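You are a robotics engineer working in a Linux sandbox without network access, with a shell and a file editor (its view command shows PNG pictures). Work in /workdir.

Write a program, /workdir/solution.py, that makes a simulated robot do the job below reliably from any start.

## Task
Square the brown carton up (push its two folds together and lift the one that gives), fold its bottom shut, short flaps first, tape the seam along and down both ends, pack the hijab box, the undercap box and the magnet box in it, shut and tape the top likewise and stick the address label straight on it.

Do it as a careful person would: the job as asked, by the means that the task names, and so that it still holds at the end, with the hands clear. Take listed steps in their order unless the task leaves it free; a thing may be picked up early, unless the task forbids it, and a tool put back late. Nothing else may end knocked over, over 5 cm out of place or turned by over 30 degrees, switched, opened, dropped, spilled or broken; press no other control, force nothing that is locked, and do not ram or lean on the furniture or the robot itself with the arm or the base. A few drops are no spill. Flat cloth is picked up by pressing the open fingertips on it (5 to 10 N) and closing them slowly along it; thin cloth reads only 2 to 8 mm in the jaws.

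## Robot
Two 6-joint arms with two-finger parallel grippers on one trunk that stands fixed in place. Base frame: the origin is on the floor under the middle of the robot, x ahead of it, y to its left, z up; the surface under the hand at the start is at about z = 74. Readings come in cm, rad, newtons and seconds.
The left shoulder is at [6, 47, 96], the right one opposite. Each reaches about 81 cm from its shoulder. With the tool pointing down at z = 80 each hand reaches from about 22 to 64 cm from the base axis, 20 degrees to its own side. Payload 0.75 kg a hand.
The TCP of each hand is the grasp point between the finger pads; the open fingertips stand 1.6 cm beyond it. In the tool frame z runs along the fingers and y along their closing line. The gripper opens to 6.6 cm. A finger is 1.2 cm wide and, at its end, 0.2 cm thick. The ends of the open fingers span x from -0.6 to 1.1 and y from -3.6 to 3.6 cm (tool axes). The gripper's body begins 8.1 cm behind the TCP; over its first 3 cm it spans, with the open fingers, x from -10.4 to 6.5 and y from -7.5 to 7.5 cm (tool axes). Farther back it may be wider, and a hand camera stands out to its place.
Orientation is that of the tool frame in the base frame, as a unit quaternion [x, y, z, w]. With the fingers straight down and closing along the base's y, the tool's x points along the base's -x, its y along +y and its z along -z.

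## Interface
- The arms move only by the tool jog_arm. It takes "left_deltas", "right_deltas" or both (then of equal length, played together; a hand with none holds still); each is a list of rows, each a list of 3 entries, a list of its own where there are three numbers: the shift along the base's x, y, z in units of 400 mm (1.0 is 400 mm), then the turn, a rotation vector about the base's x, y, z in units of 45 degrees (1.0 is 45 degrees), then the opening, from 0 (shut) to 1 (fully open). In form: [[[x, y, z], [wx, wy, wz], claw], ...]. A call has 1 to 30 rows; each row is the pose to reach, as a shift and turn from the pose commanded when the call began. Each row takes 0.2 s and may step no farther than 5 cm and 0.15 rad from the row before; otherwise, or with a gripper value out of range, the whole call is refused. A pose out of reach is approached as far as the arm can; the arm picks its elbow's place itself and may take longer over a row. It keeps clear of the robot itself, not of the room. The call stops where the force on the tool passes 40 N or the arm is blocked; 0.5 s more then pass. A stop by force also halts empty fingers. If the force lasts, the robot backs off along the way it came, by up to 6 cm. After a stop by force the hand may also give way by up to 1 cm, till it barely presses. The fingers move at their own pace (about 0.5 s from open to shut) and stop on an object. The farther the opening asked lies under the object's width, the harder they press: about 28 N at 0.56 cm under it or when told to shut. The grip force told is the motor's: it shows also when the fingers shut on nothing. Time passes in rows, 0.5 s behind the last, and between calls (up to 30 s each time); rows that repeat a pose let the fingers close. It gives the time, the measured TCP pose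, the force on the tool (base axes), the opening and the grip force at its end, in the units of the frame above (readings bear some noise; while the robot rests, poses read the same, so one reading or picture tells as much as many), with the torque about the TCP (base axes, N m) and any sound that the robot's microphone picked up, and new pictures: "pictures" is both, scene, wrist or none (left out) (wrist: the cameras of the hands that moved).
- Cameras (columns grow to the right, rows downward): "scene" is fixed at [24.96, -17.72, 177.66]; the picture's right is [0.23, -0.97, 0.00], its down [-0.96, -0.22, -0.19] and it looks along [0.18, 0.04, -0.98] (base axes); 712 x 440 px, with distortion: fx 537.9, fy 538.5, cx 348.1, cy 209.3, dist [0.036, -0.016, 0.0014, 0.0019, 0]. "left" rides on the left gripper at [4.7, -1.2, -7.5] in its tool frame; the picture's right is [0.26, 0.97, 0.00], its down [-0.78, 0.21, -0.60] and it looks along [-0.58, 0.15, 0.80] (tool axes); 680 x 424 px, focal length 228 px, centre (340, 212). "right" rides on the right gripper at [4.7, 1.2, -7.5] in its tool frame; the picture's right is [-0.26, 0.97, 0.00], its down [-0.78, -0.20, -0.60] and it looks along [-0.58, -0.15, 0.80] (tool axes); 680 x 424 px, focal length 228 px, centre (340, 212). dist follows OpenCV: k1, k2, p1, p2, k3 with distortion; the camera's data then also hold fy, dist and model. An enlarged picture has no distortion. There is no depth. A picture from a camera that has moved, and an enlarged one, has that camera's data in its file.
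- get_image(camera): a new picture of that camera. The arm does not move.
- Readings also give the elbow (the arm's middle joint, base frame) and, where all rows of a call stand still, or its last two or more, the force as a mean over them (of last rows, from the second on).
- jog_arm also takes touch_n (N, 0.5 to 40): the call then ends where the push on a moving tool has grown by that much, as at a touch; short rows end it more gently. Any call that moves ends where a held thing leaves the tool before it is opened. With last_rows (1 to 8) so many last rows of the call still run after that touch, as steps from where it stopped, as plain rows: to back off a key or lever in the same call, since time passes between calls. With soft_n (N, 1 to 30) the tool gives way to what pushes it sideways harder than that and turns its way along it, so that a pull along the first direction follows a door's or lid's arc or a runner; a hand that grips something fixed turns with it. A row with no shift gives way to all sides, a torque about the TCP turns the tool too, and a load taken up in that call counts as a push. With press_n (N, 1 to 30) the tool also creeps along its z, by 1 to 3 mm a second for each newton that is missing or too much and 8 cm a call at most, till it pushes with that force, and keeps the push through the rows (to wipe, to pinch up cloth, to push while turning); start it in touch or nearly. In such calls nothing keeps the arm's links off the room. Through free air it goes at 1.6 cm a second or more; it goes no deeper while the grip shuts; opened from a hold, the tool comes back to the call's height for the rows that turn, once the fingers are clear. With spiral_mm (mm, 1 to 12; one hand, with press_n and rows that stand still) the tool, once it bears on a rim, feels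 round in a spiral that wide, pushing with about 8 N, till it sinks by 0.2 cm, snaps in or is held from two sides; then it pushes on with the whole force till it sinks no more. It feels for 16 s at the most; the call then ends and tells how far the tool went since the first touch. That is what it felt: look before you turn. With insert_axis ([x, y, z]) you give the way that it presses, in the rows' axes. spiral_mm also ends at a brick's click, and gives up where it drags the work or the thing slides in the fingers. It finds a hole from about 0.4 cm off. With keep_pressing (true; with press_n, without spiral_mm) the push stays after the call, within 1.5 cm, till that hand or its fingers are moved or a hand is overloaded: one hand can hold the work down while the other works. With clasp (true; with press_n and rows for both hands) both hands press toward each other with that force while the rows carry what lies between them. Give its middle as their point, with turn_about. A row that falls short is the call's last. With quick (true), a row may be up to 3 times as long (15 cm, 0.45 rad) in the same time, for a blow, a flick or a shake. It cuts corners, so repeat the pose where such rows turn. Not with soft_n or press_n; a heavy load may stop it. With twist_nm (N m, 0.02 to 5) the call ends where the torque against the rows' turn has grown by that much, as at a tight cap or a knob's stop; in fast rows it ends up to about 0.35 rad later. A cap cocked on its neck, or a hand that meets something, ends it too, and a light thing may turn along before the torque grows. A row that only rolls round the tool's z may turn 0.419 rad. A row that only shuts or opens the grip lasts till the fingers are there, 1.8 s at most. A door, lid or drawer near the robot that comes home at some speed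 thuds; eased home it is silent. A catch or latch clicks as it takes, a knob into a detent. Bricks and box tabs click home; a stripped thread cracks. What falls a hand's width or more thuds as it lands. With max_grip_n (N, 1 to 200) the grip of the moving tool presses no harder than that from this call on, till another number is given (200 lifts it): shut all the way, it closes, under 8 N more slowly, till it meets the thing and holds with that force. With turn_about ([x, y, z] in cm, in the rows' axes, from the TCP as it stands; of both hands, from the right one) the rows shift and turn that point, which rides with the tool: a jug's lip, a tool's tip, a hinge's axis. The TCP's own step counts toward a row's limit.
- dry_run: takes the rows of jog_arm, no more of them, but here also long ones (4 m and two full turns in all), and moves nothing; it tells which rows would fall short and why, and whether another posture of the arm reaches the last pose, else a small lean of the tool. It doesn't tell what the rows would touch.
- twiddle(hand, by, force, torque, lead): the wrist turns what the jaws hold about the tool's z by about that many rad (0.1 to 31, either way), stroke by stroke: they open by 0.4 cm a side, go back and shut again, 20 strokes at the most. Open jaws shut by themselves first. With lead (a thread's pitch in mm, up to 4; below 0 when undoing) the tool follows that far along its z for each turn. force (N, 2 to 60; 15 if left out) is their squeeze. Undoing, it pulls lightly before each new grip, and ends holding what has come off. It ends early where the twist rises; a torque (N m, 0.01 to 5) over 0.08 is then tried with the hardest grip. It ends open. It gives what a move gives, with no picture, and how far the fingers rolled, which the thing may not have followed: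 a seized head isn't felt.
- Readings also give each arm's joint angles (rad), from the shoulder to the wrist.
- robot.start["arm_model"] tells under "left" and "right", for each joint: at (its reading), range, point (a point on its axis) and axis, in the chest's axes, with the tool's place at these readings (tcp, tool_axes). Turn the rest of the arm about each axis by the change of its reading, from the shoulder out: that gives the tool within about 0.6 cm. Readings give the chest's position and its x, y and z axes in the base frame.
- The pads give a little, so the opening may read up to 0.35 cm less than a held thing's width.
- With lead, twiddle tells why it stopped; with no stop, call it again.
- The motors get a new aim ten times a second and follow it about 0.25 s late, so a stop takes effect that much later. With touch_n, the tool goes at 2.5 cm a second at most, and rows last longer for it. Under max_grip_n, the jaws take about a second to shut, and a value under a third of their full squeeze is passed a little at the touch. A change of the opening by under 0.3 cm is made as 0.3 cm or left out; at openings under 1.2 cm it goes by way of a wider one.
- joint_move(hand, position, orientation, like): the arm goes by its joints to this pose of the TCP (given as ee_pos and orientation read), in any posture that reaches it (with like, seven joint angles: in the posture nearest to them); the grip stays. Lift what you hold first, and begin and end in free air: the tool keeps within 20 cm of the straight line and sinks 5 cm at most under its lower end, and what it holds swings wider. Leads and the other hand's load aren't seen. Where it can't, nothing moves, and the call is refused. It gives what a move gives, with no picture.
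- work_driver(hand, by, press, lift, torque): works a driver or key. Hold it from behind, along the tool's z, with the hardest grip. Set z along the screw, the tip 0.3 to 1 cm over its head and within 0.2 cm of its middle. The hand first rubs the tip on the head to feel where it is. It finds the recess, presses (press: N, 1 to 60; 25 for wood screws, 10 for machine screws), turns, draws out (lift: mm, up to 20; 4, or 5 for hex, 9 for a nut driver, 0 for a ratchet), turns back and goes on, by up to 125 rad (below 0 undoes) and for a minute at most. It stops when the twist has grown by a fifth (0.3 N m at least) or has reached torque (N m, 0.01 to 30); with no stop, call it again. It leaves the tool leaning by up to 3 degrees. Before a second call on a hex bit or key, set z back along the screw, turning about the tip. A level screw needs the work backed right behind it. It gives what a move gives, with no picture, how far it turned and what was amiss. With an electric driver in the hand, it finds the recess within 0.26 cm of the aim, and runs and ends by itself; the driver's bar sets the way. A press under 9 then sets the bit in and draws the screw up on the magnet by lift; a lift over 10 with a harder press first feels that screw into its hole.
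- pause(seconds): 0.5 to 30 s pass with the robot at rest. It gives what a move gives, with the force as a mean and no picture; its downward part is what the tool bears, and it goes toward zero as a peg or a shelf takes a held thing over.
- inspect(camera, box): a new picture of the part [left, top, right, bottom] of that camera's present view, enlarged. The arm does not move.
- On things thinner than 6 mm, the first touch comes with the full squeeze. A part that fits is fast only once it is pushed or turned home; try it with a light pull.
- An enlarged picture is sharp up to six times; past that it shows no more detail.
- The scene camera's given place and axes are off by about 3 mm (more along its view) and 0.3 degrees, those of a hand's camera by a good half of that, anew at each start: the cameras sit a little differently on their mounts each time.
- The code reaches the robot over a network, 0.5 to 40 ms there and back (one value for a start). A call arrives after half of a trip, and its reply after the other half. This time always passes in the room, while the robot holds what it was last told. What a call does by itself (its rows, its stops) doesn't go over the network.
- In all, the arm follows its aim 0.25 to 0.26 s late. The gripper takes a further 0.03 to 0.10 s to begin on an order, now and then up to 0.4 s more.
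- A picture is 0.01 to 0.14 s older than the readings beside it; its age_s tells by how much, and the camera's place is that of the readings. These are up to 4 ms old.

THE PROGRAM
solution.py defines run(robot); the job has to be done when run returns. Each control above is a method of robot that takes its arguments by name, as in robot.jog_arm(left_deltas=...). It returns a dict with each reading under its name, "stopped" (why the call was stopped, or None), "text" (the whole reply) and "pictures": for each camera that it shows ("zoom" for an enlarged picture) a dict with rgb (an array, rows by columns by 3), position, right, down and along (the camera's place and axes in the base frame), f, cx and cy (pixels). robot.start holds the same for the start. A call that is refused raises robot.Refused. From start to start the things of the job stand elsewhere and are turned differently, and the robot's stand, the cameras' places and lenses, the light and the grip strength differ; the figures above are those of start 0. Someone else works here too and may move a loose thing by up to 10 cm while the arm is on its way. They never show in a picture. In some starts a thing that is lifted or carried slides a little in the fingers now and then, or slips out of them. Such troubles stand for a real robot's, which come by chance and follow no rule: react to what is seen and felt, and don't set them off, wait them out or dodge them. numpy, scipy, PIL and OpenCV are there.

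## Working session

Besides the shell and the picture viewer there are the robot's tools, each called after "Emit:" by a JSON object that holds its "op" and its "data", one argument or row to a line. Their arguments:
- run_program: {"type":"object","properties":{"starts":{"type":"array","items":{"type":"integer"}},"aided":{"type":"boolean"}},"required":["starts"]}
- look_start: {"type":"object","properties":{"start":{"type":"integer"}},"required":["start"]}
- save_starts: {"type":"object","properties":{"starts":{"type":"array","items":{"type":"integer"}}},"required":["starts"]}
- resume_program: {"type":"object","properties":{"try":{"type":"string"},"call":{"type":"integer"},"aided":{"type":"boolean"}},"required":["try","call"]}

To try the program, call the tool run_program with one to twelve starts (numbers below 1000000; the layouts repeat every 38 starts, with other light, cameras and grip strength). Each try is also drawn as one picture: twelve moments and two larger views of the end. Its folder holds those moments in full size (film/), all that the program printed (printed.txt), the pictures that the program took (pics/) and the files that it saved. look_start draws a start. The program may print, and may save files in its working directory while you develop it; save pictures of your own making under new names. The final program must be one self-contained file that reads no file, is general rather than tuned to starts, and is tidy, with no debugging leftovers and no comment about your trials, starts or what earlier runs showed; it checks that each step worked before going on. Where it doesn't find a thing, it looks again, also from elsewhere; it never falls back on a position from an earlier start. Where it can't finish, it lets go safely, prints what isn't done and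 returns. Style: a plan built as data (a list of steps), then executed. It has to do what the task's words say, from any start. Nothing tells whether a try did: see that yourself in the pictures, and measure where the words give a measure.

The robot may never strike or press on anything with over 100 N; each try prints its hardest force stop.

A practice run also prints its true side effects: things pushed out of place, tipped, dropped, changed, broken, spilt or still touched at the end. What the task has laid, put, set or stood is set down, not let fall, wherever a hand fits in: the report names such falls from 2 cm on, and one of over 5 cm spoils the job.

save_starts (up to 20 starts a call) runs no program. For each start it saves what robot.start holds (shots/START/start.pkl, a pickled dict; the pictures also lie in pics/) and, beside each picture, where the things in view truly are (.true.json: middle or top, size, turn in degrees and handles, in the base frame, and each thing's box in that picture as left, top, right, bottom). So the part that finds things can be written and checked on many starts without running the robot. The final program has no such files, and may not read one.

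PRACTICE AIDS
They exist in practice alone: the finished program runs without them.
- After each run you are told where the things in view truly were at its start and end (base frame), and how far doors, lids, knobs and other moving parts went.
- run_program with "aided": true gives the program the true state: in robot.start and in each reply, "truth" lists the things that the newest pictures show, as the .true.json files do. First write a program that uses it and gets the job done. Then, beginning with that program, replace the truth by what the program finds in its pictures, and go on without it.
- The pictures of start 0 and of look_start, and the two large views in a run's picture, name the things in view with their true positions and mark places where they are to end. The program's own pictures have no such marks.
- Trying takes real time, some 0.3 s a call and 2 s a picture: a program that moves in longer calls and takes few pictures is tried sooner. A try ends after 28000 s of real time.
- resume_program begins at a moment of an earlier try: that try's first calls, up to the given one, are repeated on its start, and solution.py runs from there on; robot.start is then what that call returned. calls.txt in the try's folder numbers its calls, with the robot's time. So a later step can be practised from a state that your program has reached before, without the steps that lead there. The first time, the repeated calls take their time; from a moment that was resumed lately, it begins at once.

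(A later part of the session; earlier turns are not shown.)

```bash
cd /workdir; ls; ls src dev; wc -l src/* dev/*.py; cat src/10_geometry.py src/20_arms.py
```

```text
dev
pics
runs
shots
solution.py
src
start0
v
dev:
__pycache__
crop.py
fr.py
fr2.py
kin.py
layouts.py
lib0.py
lib1.py
load.py
mont.py
st.py
t1.py
t10.py
t11.py
t12.py
t13.py
t2.py
t3.py
t4.py
t5.py
t6.py
t7.py
t8.py
vis0.py
x_flap.py
x_gun.py
x_open.py
x_pack.py
x_tape.py
x_work.py

src:
10_geometry.py
20_arms.py
30_sight.py
35_things.py
  113 src/10_geometry.py
  312 src/20_arms.py
  236 src/30_sight.py
   89 src/35_things.py
   15 dev/crop.py
   16 dev/fr.py
   18 dev/fr2.py
   40 dev/kin.py
   27 dev/layouts.py
  126 dev/lib0.py
  108 dev/lib1.py
   17 dev/load.py
   23 dev/mont.py
   13 dev/st.py
   10 dev/t1.py
    8 dev/t10.py
   15 dev/t11.py
   18 dev/t12.py
   27 dev/t13.py
   18 dev/t2.py
   13 dev/t3.py
   17 dev/t4.py
   17 dev/t5.py
    7 dev/t6.py
    8 dev/t7.py
   22 dev/t8.py
   16 dev/vis0.py
   48 dev/x_flap.py
   43 dev/x_gun.py
   56 dev/x_open.py
   63 dev/x_pack.py
   73 dev/x_tape.py
  202 dev/x_work.py
 1834 total
"""Makes up a carton, packs three boxes in it, tapes it shut and labels it.

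The job is the list PLAN at the end of this file. Lengths are in cm, forces in newtons, and
angles in degrees except for joint angles. Everything is in the robot's base frame.
"""
import itertools
import math
from collections import namedtuple

import cv2
import numpy as np
from scipy import ndimage
from scipy.spatial.transform import Rotation

# --------------------------------------------------------------------------------------------
# Geometry
# --------------------------------------------------------------------------------------------

X, Y, Z = np.eye(3)
ZERO = np.zeros(3)
TABLE = 74.0


class Trouble(Exception):
    """A step did not go as planned."""


def vec(*values):
    return np.array(values, float)


def norm(v):
    return float(np.linalg.norm(v))


def unit(v):
    return np.asarray(v, float) / norm(v)


def sin_cos(degrees):
    return math.sin(math.radians(degrees)), math.cos(math.radians(degrees))


def heading(degrees):
    sin, cos = sin_cos(degrees)
    return vec(cos, sin, 0)


def bearing(v):
    return math.degrees(math.atan2(v[1], v[0]))


def wrap(angle, period=360):
    return (angle + period / 2) % period - period / 2


def matrix(rotation_vector):
    return Rotation.from_rotvec(rotation_vector).as_matrix()


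def rotvec(R):
    return Rotation.from_matrix(R).as_rotvec()


def turn(axis, degrees):
    return matrix(unit(axis) * math.radians(degrees))


def lean(direction, tilt, roll=0):
    """Tool axes with the fingers tilted from straight down toward a level direction.

    Without roll the fingers close across that direction and the camera hangs below them.
    """
    sin, cos = sin_cos(tilt)
    z, y = sin * direction - cos * Z, np.cross(Z, direction)
    return np.column_stack([np.cross(y, z), y, z]) @ turn(Z, roll)


class Place(namedtuple('Place', 'x y yaw')):
    """Where a thing stands on the table. Its length lies along u, and n points across it."""

    @property
    def u(self):
        return heading(self.yaw)

    @property
    def n(self):
        return heading(self.yaw + 90)

    @property
    def axes(self):
        return np.column_stack([self.u, self.n, Z])

    def at(self, along=0.0, across=0.0, up=0.0):
        return vec(self.x, self.y, TABLE) + self.axes @ (along, across, up)

    def world(self, points):
        return self.at() + np.asarray(points) @ self.axes.T

    def local(self, points):
        return (np.asarray(points) - self.at()) @ self.axes

    def shifted(self, along=0.0, across=0.0):
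        return Place(*self.at(along, across)[:2], self.yaw)

    def toward(self, other, share):
        return Place(*(a + (b - a) * share for a, b in zip(self, other)))

    def near(self, other, distance, angle, period=180):
        return (norm(self.at() - other.at()) <= distance
                and abs(wrap(self.yaw - other.yaw, period)) <= angle)


# --------------------------------------------------------------------------------------------
# The arms
# --------------------------------------------------------------------------------------------

TIP = 1.6
OPENING = 6.6
SHOULDER = {'left': vec(6, 47, 96), 'right': vec(6, -47, 96)}
MIRROR = {'left': -1, 'right': 1}
UPPER_ARM, FOREARM, WRIST_TO_TCP = vec(6, 0, 30), 30.0, 20.0
JOINT_LOW = vec(-3.05, -1.81, 0.035, -3.05, -1.83, -3.05)
JOINT_HIGH = vec(3.05, 1.22, 3.10, 3.05, 2.19, 3.05)
WRIST_BEND = 4
FOLDED = vec(0.1, -0.35, 2.0)

# The joints are soft: their stiffness (N cm/rad), how far friction and gravity leave them behind
# their command (rad), and how uncertain the torques are that follow from this (N cm).
STIFFNESS = vec(6000, 26500, 22700, 1200, 4000, 1000)
DRAG = vec(2.2, 10, 6, 3.5, 4, 3) / 1000
SAG = vec(0.5, -6, -3.5, 0, 0, 0) / 1000
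TORQUE_NOISE = vec(15, 250, 140, 6, 15, 5)

# A pose of the TCP, the opening (0 to 1) and the force to exert there. None keeps what was.
Pose = namedtuple('Pose', 'p R grip push', defaults=(None,) * 4)


def tip_at(point, R, grip=None, push=None):
    return Pose(point - TIP * R[:, 2], R, grip, push)


def moved(pose, shift):
    return pose._replace(p=pose.p + shift)


def about_z(angle):
    sin, cos = math.sin(angle), math.cos(angle)
    return np.array([[cos, -sin, 0], [sin, cos, 0], [0, 0, 1]])


def about_y(angle):
    sin, cos = math.sin(angle), math.cos(angle)
    return np.array([[cos, 0, sin], [0, 1, 0], [-sin, 0, cos]])


def chain(hand, q):
    """The TCP's pose at these joint angles, with each joint's axis and a point on it."""
    side, shoulder = MIRROR[hand], SHOULDER[hand]
    base = about_z(side * q[0])
    elbow = shoulder + base @ about_y(q[1]) @ UPPER_ARM
    forearm = base @ about_y(q[1] + q[2])
    wrist = elbow + FOREARM * forearm[:, 2]
    rolled = forearm @ about_z(side * q[3])
    R = rolled @ about_y(q[4]) @ about_z(side * q[5])
    axes = [side * Z, base[:, 1], base[:, 1], side * forearm[:, 2], rolled[:, 1], side * R[:, 2]]
    points = [shoulder, shoulder, elbow, wrist, wrist, wrist]
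    return Pose(wrist + WRIST_TO_TCP * R[:, 2], R), np.array(axes), np.array(points)


def jacobian(hand, q, point=ZERO):
    """How a point of the tool (tool axes) moves and turns with the joints."""
    pose, axes, points = chain(hand, q)
    return np.vstack([np.cross(axes, pose.p + pose.R @ point - points).T, axes.T])


def slack(hand, pose):
    """How much farther the arm could stretch at this pose."""
    return norm(UPPER_ARM) + FOREARM - norm(pose.p - WRIST_TO_TCP * pose.R[:, 2] - SHOULDER[hand])


def postures(hand, pose):
    """The joint angles for a pose, with the wrist bent one way and the other."""
    wrist = pose.p - WRIST_TO_TCP * pose.R[:, 2] - SHOULDER[hand]
    upper, crook = norm(UPPER_ARM), math.atan2(UPPER_ARM[0], UPPER_ARM[2])
    swing, side = math.atan2(wrist[1], wrist[0]), MIRROR[hand]
    bend = math.acos(min(1.0, (wrist @ wrist - upper ** 2 - FOREARM ** 2) / (2 * upper * FOREARM)))
    lift = (math.atan2(norm(wrist[:2]), wrist[2]) - crook
            - math.atan2(FOREARM * math.sin(bend), upper + FOREARM * math.cos(bend)))
    M = (about_z(swing) @ about_y(lift + bend + crook)).T @ pose.R
    roll, spin = math.atan2(M[1, 2], M[0, 2]), math.atan2(M[2, 1], -M[2, 0])
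    pitch = math.acos(min(1.0, max(-1.0, M[2, 2])))
    return [vec(side * swing, lift, bend + crook, side * wrap(roll + half, math.tau), sign * pitch,
                side * wrap(spin + half, math.tau)) for sign, half in ((1, 0), (-1, math.pi))]


def posture_near(hand, pose, near):
    options = postures(hand, pose)
    for q in options:
        q[3::2] = near[3::2] + wrap(q[3::2] - near[3::2], math.tau)
    return min(options, key=lambda q: np.abs(q - near).sum())


def blend(a, b, share):
    R = matrix(share * rotvec(b.R @ a.R.T)) @ a.R
    push = None if a.push is None or b.push is None else a.push + share * (b.push - a.push)
    return Pose(a.p + share * (b.p - a.p), R, b.grip, push)


def steps_between(a, b, length, angle):
    return max(1, math.ceil(max(norm(b.p - a.p) / length, norm(rotvec(b.R @ a.R.T)) / angle) - 1e-6))


def best_posture(hand, path):
    """The posture to begin a path in, and how easily the arm follows it (over 0 if it can)."""
    poses = [path[0]]
    for a, b in zip(path, path[1:]):
        count = steps_between(a, b, 6, 0.2)
        poses += [blend(a, b, (i + 1) / count) for i in range(count)]
    reach = (min(slack(hand, pose) for pose in poses) - 3.5) / 10
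    options = []
    for first in postures(hand, path[0]):
        Q = np.array(list(itertools.accumulate(poses, lambda q, pose: posture_near(hand, pose, q),
                                               initial=first)))
        margin = min((Q - JOINT_LOW).min(), (JOINT_HIGH - Q).min(),
                     (Q[:, WRIST_BEND] * np.sign(first[WRIST_BEND])).min() - 0.1) - 0.05
        options.append((min(margin, 0.4) - 0.04 * np.abs(Q[:, 3]).mean(), margin, first))
    _, margin, first = max(options, key=lambda option: option[0])
    return first, min(reach, margin)


class Arm:
    """One arm: where it is meant to be, what it is told, and where it is."""

    def __init__(self, hand, reading):
        self.hand = hand
        self.empty()
        self.read(reading)
        self.restart()
        self.goal = self.goal._replace(grip=min(1.0, self.opening / OPENING))

    def empty(self):
        self.carry(TIP * Z, 0.0, ZERO, np.zeros((0, 3)))

    def carry(self, point, weight, centre, extent):
        """Notes the held thing: where it works, its weight and centre, and its outer points."""
        self.point, self.weight, self.centre, self.extent = point, weight, centre, extent

    def read(self, reading):
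        self.pose = Pose(vec(*reading[self.hand + '_ee_pos']),
                         Rotation.from_quat(reading[self.hand + '_orientation']).as_matrix())
        self.opening = reading[self.hand + '_opening']
        self.joints = posture_near(self.hand, self.pose,
                                   np.delete(reading[self.hand + '_joint angles'], 2))

    def restart(self, grip=None):
        """Takes the measured pose as the commanded one, as the robot does after a stop."""
        self.told, self.goal = self.pose, self.pose._replace(grip=grip, push=ZERO)
        self.q, self.drag, self.bias, self.trim = self.joints, np.zeros(6), SAG, np.zeros(6)

    def _holding_torque(self, q):
        return self.weight * jacobian(self.hand, q, self.centre)[2]

    def aim(self, goal):
        """The command that brings the soft arm to a goal and makes it push there."""
        q = posture_near(self.hand, goal, self.q)
        self.drag = np.clip(self.drag + (q - self.q) / 0.003, -1, 1)
        self.q, self.goal = q, goal
        torque = goal.push @ jacobian(self.hand, q, self.point)[:3] + self._holding_torque(q)
        lead = DRAG * (1 + self.weight / 12) * self.drag + self.bias + torque / STIFFNESS
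        lead = self.trim + jacobian(self.hand, q) @ lead
        command = Pose(goal.p + lead[:3], matrix(lead[3:]) @ goal.R, goal.grip)
        inward = unit(SHOULDER[self.hand] - command.p + WRIST_TO_TCP * command.R[:, 2])
        return moved(command, max(0.0, 1.2 - slack(self.hand, command)) * inward)

    def place(self):
        """Where the working point is."""
        return self.pose.p + self.pose.R @ self.point

    def lag(self):
        """How far the working point is short of its goal."""
        return self.goal.p + self.goal.R @ self.point - self.place()

    def correct(self):
        """Takes up what the arm falls short by in free air."""
        shift = np.clip(self.goal.p - self.pose.p, -1.5, 1.5)
        twist = np.clip(rotvec(self.goal.R @ self.pose.R.T), -0.06, 0.06)
        self.trim = self.trim + 0.8 * np.r_[shift, twist]

    def nudge(self, shift):
        self.trim = self.trim + np.r_[shift, ZERO]

    def force(self, free=None):
        """The force on the working point, from how far the joints yield.

        free is a direction in which the force is known to be small.
        """
        q = self.joints
        yielded = q - posture_near(self.hand, self.told, q) + SAG + DRAG * self.drag
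        torque = (STIFFNESS * yielded + self._holding_torque(q)) / TORQUE_NOISE
        lever = jacobian(self.hand, q, self.point)[:3].T / TORQUE_NOISE[:, None]
        if free is not None:
            lever, torque = np.vstack([lever, free / 1.5]), np.r_[torque, 0]
        return np.linalg.lstsq(lever, torque, rcond=None)[0]

    def give(self, direction):
        """How far the working point yields to one newton."""
        lever = direction @ jacobian(self.hand, self.q, self.point)[:3]
        return float((lever ** 2 / STIFFNESS).sum())


def hand_points(grip):
    """Points on the outside of a hand (tool axes): fingers, rail, camera, bracket and wrist."""
    half = grip * OPENING / 2
    points = [(x * (0.6 + 0.34 * back), y * min(half + 0.2 + 0.5 * back, 6.5), TIP - back)
              for back in (0, 1.2, 2.5, 4, 6.5) for x in (-1, 0, 1) for y in (-1, 1)]
    points += [(x, y, z) for x in (-2, 2) for y in (-7.5, -4, 0, 4, 7.5) for z in (-8.1, -11.1)]
    points += [(x, y, z) for x in (-10.4, -7) for y in (-2.2, 2.2) for z in (-8.1, -12)]
    points += [(6.5, y, z) for y in (-2.5, 0, 2.5) for z in (-6.8, -9.5)]
    points += [(x, y, z) for x in (-3.5, 3.5) for y in (-3.5, 3.5) for z in (-15, -19, -23)]
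    return np.array(points, float)


class Body:
    """Both arms, moved together."""

    def __init__(self, robot):
        self.robot = robot
        self.left, self.right = self.arms = Arm('left', robot.start), Arm('right', robot.start)
        self.heard = ''

    def _take(self, reading):
        self.heard += reading['text']
        for arm in self.arms:
            arm.read(reading)

    def _jog(self, commands, options):
        rows = {arm.hand + '_deltas': [[((c.p - arm.told.p) / 40).tolist(),
                                        (rotvec(c.R @ arm.told.R.T) / (math.pi / 4)).tolist(),
                                        float(np.clip(c.grip, 0, 1))] for c in path]
                for arm, path in commands.items()}
        reading = self.robot.jog_arm(**rows, **options)
        self._take(reading)
        for arm, path in commands.items():
            arm.told = path[-1]
        if reading['stopped'] or 'out of reach' in reading['text']:
            for arm in self.arms if reading['stopped'] else commands:
                arm.restart(arm.goal.grip)
            return reading['stopped'] or 'a pose was out of reach'
        return None

    def move(self, waypoints, speed=4.0, spin=0.12, hold=0, may_stop=False, **options):
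        """Follows straight lines through waypoints, each a pose for every arm that moves.

        speed and spin are cm and rad to a row. Tells whether the arms got to the end.
        """
        arms = list(waypoints[0])
        last, goals = {arm: arm.goal for arm in arms}, []
        for waypoint in waypoints:
            full = {arm: Pose(*(old if new is None else new
                                for old, new in zip(last[arm], waypoint[arm]))) for arm in arms}
            count = max(max(steps_between(last[arm], full[arm], speed, spin),
                            math.ceil(norm(full[arm].push - last[arm].push) / 2.5)) for arm in arms)
            goals += [{arm: blend(last[arm], full[arm], (i + 1) / count) for arm in arms}
                      for i in range(count)]
            last = full
        goals += [last] * hold
        self.heard = ''
        while goals:
            commands = {arm: [arm.told] for arm in arms}
            while goals and len(commands[arms[0]]) < 26 and all(
                    norm(rotvec(goals[0][arm].R @ arm.told.R.T)) < 2.7 for arm in arms):
                aims = {arm: arm.aim(goal) for arm, goal in goals.pop(0).items()}
                count = max(steps_between(commands[arm][-1], aims[arm], 4.9, 0.148) for arm in arms)
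                for arm, path in commands.items():
                    path += [blend(path[-1], aims[arm], (i + 1) / count) for i in range(count)]
            why = self._jog({arm: path[1:] for arm, path in commands.items()}, options)
            if why and may_stop:
                return False
            if why:
                raise Trouble(f'the arm stopped ({why})')
        return True

    def go(self, arm, *poses, **options):
        return self.move([{arm: pose} for pose in poses], **options)

    def shift(self, arm, by, **options):
        return self.go(arm, Pose(arm.goal.p + by), **options)

    def settle(self, *arms, times=1):
        """Brings arms that are in free air onto their goals."""
        for _ in range(times):
            for arm in arms:
                arm.correct()
            self.move([{arm: Pose() for arm in arms}])
        for arm in arms:
            arm.correct()

    def level(self, arm, tolerance=0.06):
        """Works the arm through its friction to just the height of its goal."""
        for _ in range(8):
            short = arm.goal.p[2] - arm.pose.p[2]
            if abs(short) < tolerance:
                return
            change = np.r_[np.linalg.solve(jacobian(arm.hand, arm.q)[:3, :3], short * Z), ZERO]
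            reverses = (change * arm.drag < 0) & (np.abs(change) > 0.001)
            arm.drag = np.where(reverses, np.sign(change) / 2, arm.drag)
            arm.bias = arm.bias + change
            self.go(arm, Pose())

    def flip_wrist(self, arm):
        """Bends a nearly straight wrist over to its other side, which jogging cannot do."""
        q = arm.q.copy()
        q[WRIST_BEND] *= -1
        pose = chain(arm.hand, q)[0]
        reading = self.robot.joint_move(hand=arm.hand, position=pose.p.tolist(),
                                        orientation=Rotation.from_matrix(pose.R).as_quat().tolist(),
                                        like=np.insert(q, 2, 0).tolist())
        self._take(reading)
        arm.restart(arm.goal.grip)
        if reading['stopped']:
            raise Trouble(f"the arm stopped ({reading['stopped']})")
        arm.told = pose
```

```bash
cd /workdir; cat src/30_sight.py src/35_things.py; cat dev/load.py
```

```text
# --------------------------------------------------------------------------------------------
# Pictures
# --------------------------------------------------------------------------------------------

# A tint is (log red/green, log blue/green). Pictures are balanced to give wood and card this one.
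WOOD_TINT = vec(0.20, -0.29)

# Hue is the bearing of the tint, depth its length, and light the log brightness over the wood's.
# Pale colours burn out to white in a bright picture.
Colour = namedtuple('Colour', 'hue spread depth light pale', defaults=(False,))
WOOD = Colour(-55, 20, (0.17, 0.75), (-1.0, 0.5))
PINK = Colour(0, 27, (0.11, 0.70), (-1.2, 1.0), pale=True)
GREEN = Colour(-118, 35, (0.09, 0.70), (-1.0, 0.8))
BLUE = Colour(122, 35, (0.15, 1.00), (-1.0, 0.8))
RED = Colour(-3, 22, (0.33, 2.50), (-0.9, 0.8))
AMBER = Colour(-58, 16, (0.56, 3.00), (-1.6, 0.5))
WHITE = Colour(0, 360, (-1.0, 0.16), (0.27, 2.0))

EDGE_BINS = 16


def between(values, low, high, soft):
    """1 well inside the range, 0 well outside it, and a ramp of that width at its ends."""
    return np.clip(np.minimum(values - low, high - values) / soft + 0.5, 0, 1)


class View:
    """A picture together with its camera."""

    def __init__(self, picture, balance=None):
        self.eye = np.array(picture['position'], float)
        self.axes = np.array([picture[axis] for axis in ('right', 'down', 'along')], float)
        self.focal = vec(picture['f'], picture.get('fy') or picture['f'])
        self.centre = vec(picture['cx'], picture['cy'])
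        self.lens = picture.get('dist')
        self.rgb = np.asarray(picture['rgb'])
        self.size = vec(*self.rgb.shape[1::-1])
        self.log = np.log(cv2.GaussianBlur(self.rgb.astype(np.float32), (0, 0), 0.8) + 4)
        tint = self.log[..., [0, 2]] - self.log[..., 1:2]
        light = self.log.mean(axis=2)
        self.balance = balance or self._wood(tint, light)
        tint = tint + (WOOD_TINT - self.balance[0]).astype(np.float32)
        self.hue = np.degrees(np.arctan2(tint[..., 1], tint[..., 0]))
        self.depth = np.hypot(tint[..., 0], tint[..., 1])
        self.light = light - self.balance[1]

    @staticmethod
    def _wood(tint, light):
        wood = (np.abs(tint - WOOD_TINT).max(axis=2) < 0.17) & (light > 4.2)
        if wood.mean() < 0.03:
            return WOOD_TINT, 4.9
        return np.median(tint[wood], axis=0), float(np.median(light[wood]))

    def project(self, points):
        seen = (np.asarray(points) - self.eye) @ self.axes.T
        depth = np.maximum(seen[..., 2], 1e-3)
        x, y = seen[..., 0] / depth, seen[..., 1] / depth
        if self.lens is not None:
            k1, k2, p1, p2, k3 = self.lens
            r2 = np.minimum(x * x + y * y, 1.5)
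            gain = 1 + r2 * (k1 + r2 * (k2 + r2 * k3))
            x, y = (x * gain + 2 * p1 * x * y + p2 * (r2 + 2 * x * x),
                    y * gain + 2 * p2 * x * y + p1 * (r2 + 2 * y * y))
        return np.stack([x, y], axis=-1) * self.focal + self.centre

    def scale(self, point):
        """Pixels to the cm at a point."""
        return self.focal[0] / max((point - self.eye) @ self.axes[2], 3.0)

    def inside(self, pixels):
        return ((pixels >= 0) & (pixels <= self.size - 1)).all(axis=-1)

    def sample(self, image, points, outside=0.0):
        pixels = self.project(points)
        values = ndimage.map_coordinates(image, [pixels[..., 1], pixels[..., 0]], order=1)
        return np.where(self.inside(pixels), values, outside)

    def likeness(self, colour):
        """How well each pixel has that colour, from 0 to 1."""
        like = (between(wrap(self.hue - colour.hue), -colour.spread, colour.spread, 10)
                * between(self.depth, *colour.depth, 0.05)
                * between(self.light, *colour.light, 0.12))
        if colour.pale:
            red, green, blue = np.moveaxis(np.exp(self.log) - 4, 2, 0)
            burnt = between(red, 247, 300, 6) * between(blue - green, -22, 30, 8)
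            like = np.maximum(like, burnt)
        return like.astype(np.float32)

    def robot(self):
        """The dark grey pixels, which may be the robot hiding something."""
        return ((self.light < -0.4) & (self.depth < 0.2) | (self.light < -1.3)).astype(np.float32)

    def share(self, colour, points):
        """The share of these points that show that colour, of those that can be seen.

        Also gives the share that can be seen.
        """
        seen = self.sample(self.robot(), points, outside=1.0) < 0.3
        like = self.sample(self.likeness(colour), points) > 0.5
        return (like & seen).sum() / max(seen.sum(), 1), seen.mean()


def grid(along, across, up, step=0.5):
    """Points that fill a level rectangle."""
    a, b = np.meshgrid(*(np.linspace(low, high, 1 + max(1, round((high - low) / step)))
                         for low, high in (along, across)), indexing='ij')
    return np.stack([a, b, np.full(a.shape, float(up))], axis=-1)


def plate(start, end, reach):
    """The four corners of a face that reaches out from the line between two points."""
    return np.array([start, end, np.add(end, reach), np.add(start, reach)], float)


def slab(along, across, up):
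    return plate((along[0], across[0], up), (along[1], across[0], up), (across[1] - across[0]) * Y)


def sides(face, drop):
    return [plate(a, b, -drop * Z) for a, b in zip(face, np.roll(face, -1, axis=0))]


def cuboid(size, foot=0.0):
    length, width, height = size
    top = slab((-length / 2, length / 2), (-width / 2, width / 2), foot + height)
    return [top] + sides(top, height)


def ring(centre, radius):
    return np.array([centre + radius * heading(angle) for angle in range(0, 360, 15)])


def hidden(points, eye, faces):
    """Which points lie behind one of the four-cornered faces."""
    rays = eye - points
    rays = rays / np.linalg.norm(rays, axis=-1, keepdims=True)
    behind = np.zeros(points.shape[:-1], bool)
    for face in faces:
        if len(face) == 4:
            a, b = face[1] - face[0], face[3] - face[0]
            a, b, across = np.linalg.inv(np.column_stack([a, b, unit(np.cross(a, b))]))
            way = (face[0] - points) @ across / (rays @ across + 1e-9)
            hit = points + way[..., None] * rays - face[0]
            behind |= (way > 0.5) & (np.abs(hit @ a - 0.5) < 0.5) & (np.abs(hit @ b - 0.5) < 0.5)
    return behind


def outline(faces, eye, count=320):
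    """Points along the edges of the faces that the eye sees, and the edges' directions there."""
    edges = [(a, b) for face in faces for a, b in zip(face, np.roll(face, -1, axis=0))]
    edges = list({tuple(np.round(a + b, 1)): (a, b) for a, b in edges if norm(b - a) > 0}.values())
    step = sum(norm(b - a) for a, b in edges) / count
    points, directions = [], []
    for a, b in edges:
        number = max(1, round(norm(b - a) / step))
        points += [a + (b - a) * (i + 0.5) / number for i in range(number)]
        directions += [unit(b - a)] * number
    points, directions = np.array(points), np.array(directions)
    seen = ~hidden(points, eye, faces)
    return points[seen], directions[seen]


class Edges:
    """The edges in a view, sorted by direction, for fitting shapes to them.

    With a colour, only the rim of what has that colour counts.
    """

    def __init__(self, view, colour=None):
        self.view = view
        image, level = (view.likeness(colour)[..., None], 0.05) if colour else (view.log, 0.012)
        gy, gx = (ndimage.gaussian_filter(image, (1, 1, 0), order=order)
                  for order in ((1, 0, 0), (0, 1, 0)))
        xx, xy, yy = (cv2.GaussianBlur((a * b).mean(axis=2), (0, 0), 1.0)
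                      for a, b in ((gx, gx), (gx, gy), (gy, gy)))
        maps = []
        for index in range(EDGE_BINS):
            sin, cos = sin_cos(index * 180 / EDGE_BINS)
            along = np.maximum(cos * cos * xx + 2 * sin * cos * xy + sin * sin * yy, 0)
            strength = np.maximum(np.sqrt(np.maximum(xx + yy - along, 0)) - 2 * np.sqrt(along), 0)
            maps.append(strength / (strength + level))
        self.maps = {0: np.array(maps)}

    def _widened(self, pixels):
        if pixels not in self.maps:
            kernel = np.ones((2 * pixels + 1,) * 2, np.uint8)
            self.maps[pixels] = np.array([
                cv2.GaussianBlur(cv2.dilate(image, kernel), (0, 0), pixels / 2)
                for image in self.maps[0]])
        return self.maps[pixels]

    def match(self, points, directions, shifts=ZERO[None], slack=0):
        """The mean edge strength along an outline, for each of its shifts."""
        way = self.view.project(points + 0.1 * directions) - self.view.project(points)
        bins = np.round(np.arctan2(way[:, 1], way[:, 0]) / np.pi * EDGE_BINS).astype(int)
        pixels = np.round(self.view.project(points + shifts[:, None])).astype(int)
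        inside = self.view.inside(pixels)
        pixels[~inside] = 0
        found = self._widened(slack)[bins % EDGE_BINS, pixels[..., 1], pixels[..., 0]]
        return (found * inside).mean(axis=1)

    def score(self, faces, place, slack=1):
        points, directions = outline(faces, place.local(self.view.eye))
        return float(self.match(place.world(points), directions @ place.axes.T, slack=slack)[0])

    def _search(self, faces, guess, reach, swing, step, keep):
        points, directions = outline(faces, guess.local(self.view.eye), 160 if keep > 1 else 400)
        turn_step = math.degrees(step / np.hypot(points[:, 0], points[:, 1]).max())
        offsets, turns = (np.arange(-round(span / each), round(span / each) + 1) * each
                          for span, each in ((reach, step), (swing, turn_step)))
        shifts = np.array([(a, b, 0) for a in offsets for b in offsets])
        slack = int(0.55 * step * self.view.scale(guess.at()))
        places = [guess._replace(yaw=guess.yaw + angle) for angle in turns]
        scores = np.array([self.match(p.world(points), directions @ p.axes.T, shifts, slack)
                           for p in places]).reshape(len(turns), len(offsets), len(offsets))
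        peaks = np.argwhere(scores == ndimage.maximum_filter(scores, 3))
        peaks = sorted(map(tuple, peaks), key=lambda peak: -scores[peak])[:keep]
        return [Place(guess.x + offsets[a], guess.y + offsets[b], places[t].yaw)
                for t, a, b in peaks], turn_step

    def fit(self, faces, guess, reach, swing):
        """The best place for a shape within reach of a guess, and how well it fits there."""
        first = max(0.4, reach / 22)
        places, first_turn = self._search(faces, guess, reach, swing, first, keep=6)
        found = []
        for place in places:
            step, turn_step = first, first_turn
            while step > 0.07:
                (place,), turn_step = self._search(faces, place, 1.2 * step,
                                                   1.2 * turn_step * (swing > 0), step / 2.5, 1)
                step /= 2.5
            found.append((self.score(faces, place), place))
        score, place = max(found)
        return place, score


# --------------------------------------------------------------------------------------------
# The things of the job
# --------------------------------------------------------------------------------------------

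Box = namedtuple('Box', 'name size colour')
HIJAB = Box('hijab box', (13.5, 5.5, 3.8), PINK)
UNDERCAP = Box('undercap box', (10.0, 5.0, 3.4), GREEN)
MAGNET = Box('magnet box', (6.5, 4.5, 2.6), BLUE)
BOXES = (HIJAB, UNDERCAP, MAGNET)

LABEL_SIZE = (11.4, 7.6)
FEEDER_HEIGHT = 7.5

# The carton's place is the middle of the wall that it lies on, or else of its footprint.
LENGTH, WIDTH, HEIGHT, FLAP = 22.0, 15.0, 10.1, 7.6
END, SIDE = 11.3, 7.7
TUBE = HEIGHT / 2 + FLAP

# The tape gun lies on its side, its length along u. Heights are from its middle plane.
GUN_MIDDLE = 2.9
GUN_ROLL = vec(3.9, 0.7, 0)
GUN_ROLLER = vec(14.2, -5.0, 0)


def flat_carton():
    folds = (-LENGTH / 2, WIDTH - LENGTH / 2, LENGTH / 2 + WIDTH)
    return [slab(along, across, 0.9 + 0.2 * (along[0] > 0))
            for along in zip(folds, folds[1:])
            for across in ((-TUBE, -HEIGHT / 2), (-HEIGHT / 2, HEIGHT / 2), (HEIGHT / 2, TUBE))]


def lying_gun():
    """The outline of the gun's red parts, the handle and the hub."""
    handle = slab((-15.3, -2.3), (-3.3, -0.3), GUN_MIDDLE + 0.8)
    return [handle, ring(GUN_ROLL + (GUN_MIDDLE + 2.6) * Z, 3.6)]


def label_face(up):
    length, width = LABEL_SIZE
    return [slab((-length / 2, length / 2), (-width / 2, width / 2), up)]


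def blobs(view, colour, up, area, region=((20, 78), (-72, 55))):
    """The places of the largest patches of a colour at a height, of about that area or less."""
    points = grid(*region, TABLE + up)
    mask = ndimage.binary_closing(view.sample(view.likeness(colour), points) > 0.5, iterations=2)
    labels, count = ndimage.label(ndimage.binary_opening(mask, iterations=2))
    patches = [points[labels == index + 1][:, :2] for index in range(count)]
    patches = [p for p in patches if 0.25 * area < len(p) / 4 < 3.2 * area]
    return [Place(*p.mean(axis=0), bearing(np.linalg.eigh(np.cov(p.T))[1][:, 1]))
            for p in sorted(patches, key=len, reverse=True)[:4]]


def box_top(box, foot=0.0):
    length, width, height = box.size
    return grid((0.4 - length / 2, length / 2 - 0.4), (0.4 - width / 2, width / 2 - 0.4),
                foot + height, 0.3)


def fit_box(view, box, guess, reach, swing, foot=0.0):
    """The place of a box near a guess and how sure that is, or None if it is not there."""
    place, score = Edges(view, box.colour).fit(cuboid(box.size, foot), guess, reach, swing)
    like, seen = view.share(box.colour, place.world(box_top(box, foot)))
    return (place, score * like) if like > 0.7 and seen > 0.25 and score > 0.2 else None


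def find_box(view, box):
    length, width, height = box.size
    fits = [fit_box(view, box, guess, 3, 90 if box is MAGNET else 35)
            for guess in blobs(view, box.colour, height, length * width, ((22, 70), (-45, 48)))]
    fits = [fit for fit in fits if fit]
    return max(fits, key=lambda fit: fit[1])[0] if fits else None


def fit_flat_carton(view, guess, reach, swing):
    place, score = Edges(view).fit(flat_carton(), guess, reach, swing)
    return place, score


def fit_gun(view, guess, reach, swing):
    place, score = Edges(view, RED).fit(lying_gun(), guess, reach, swing)
    return place, score


def fit_label(view, guess, reach, swing, up=FEEDER_HEIGHT):
    place, score = Edges(view, WHITE).fit(label_face(up), guess, reach, swing)
    return place, score


import glob,pickle,json,sys
import numpy as np
np.set_printoptions(precision=2, suppress=True, linewidth=160)
for _f in sorted(glob.glob('/workdir/src/[0-9]*.py')): exec(compile(open(_f).read(),_f,'exec'))
from PIL import Image
sys.path.insert(0,'/workdir/dev')
from layouts import get
def start(s): return pickle.load(open(f'/workdir/shots/{s}/start.pkl','rb'))
def pic(f):
    c=json.load(open(f[:-4]+'.json')); c['rgb']=np.array(Image.open(f).convert('RGB')); return c
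def draw(im,view,faces,place,col=(0,255,255),k=1):
    p,_=outline(faces,place.local(view.eye),300)
    for u,v in view.project(place.world(p))*k:
        if 0<=u<im.shape[1]-1 and 0<=v<im.shape[0]-1: im[int(v+.5),int(u+.5)]=col
def sheet(ims,cols,size=None,f='/workdir/v/a.png'):
    size=size or ims[0].shape[1::-1]; ims=[cv2.resize(i if i.ndim==3 else np.dstack([i]*3),size,interpolation=cv2.INTER_AREA) for i in ims]
    ims+=[0*ims[0]]*(-len(ims)%cols); Image.fromarray(np.vstack([np.hstack(ims[i:i+cols]) for i in range(0,len(ims),cols)])).save(f)
```

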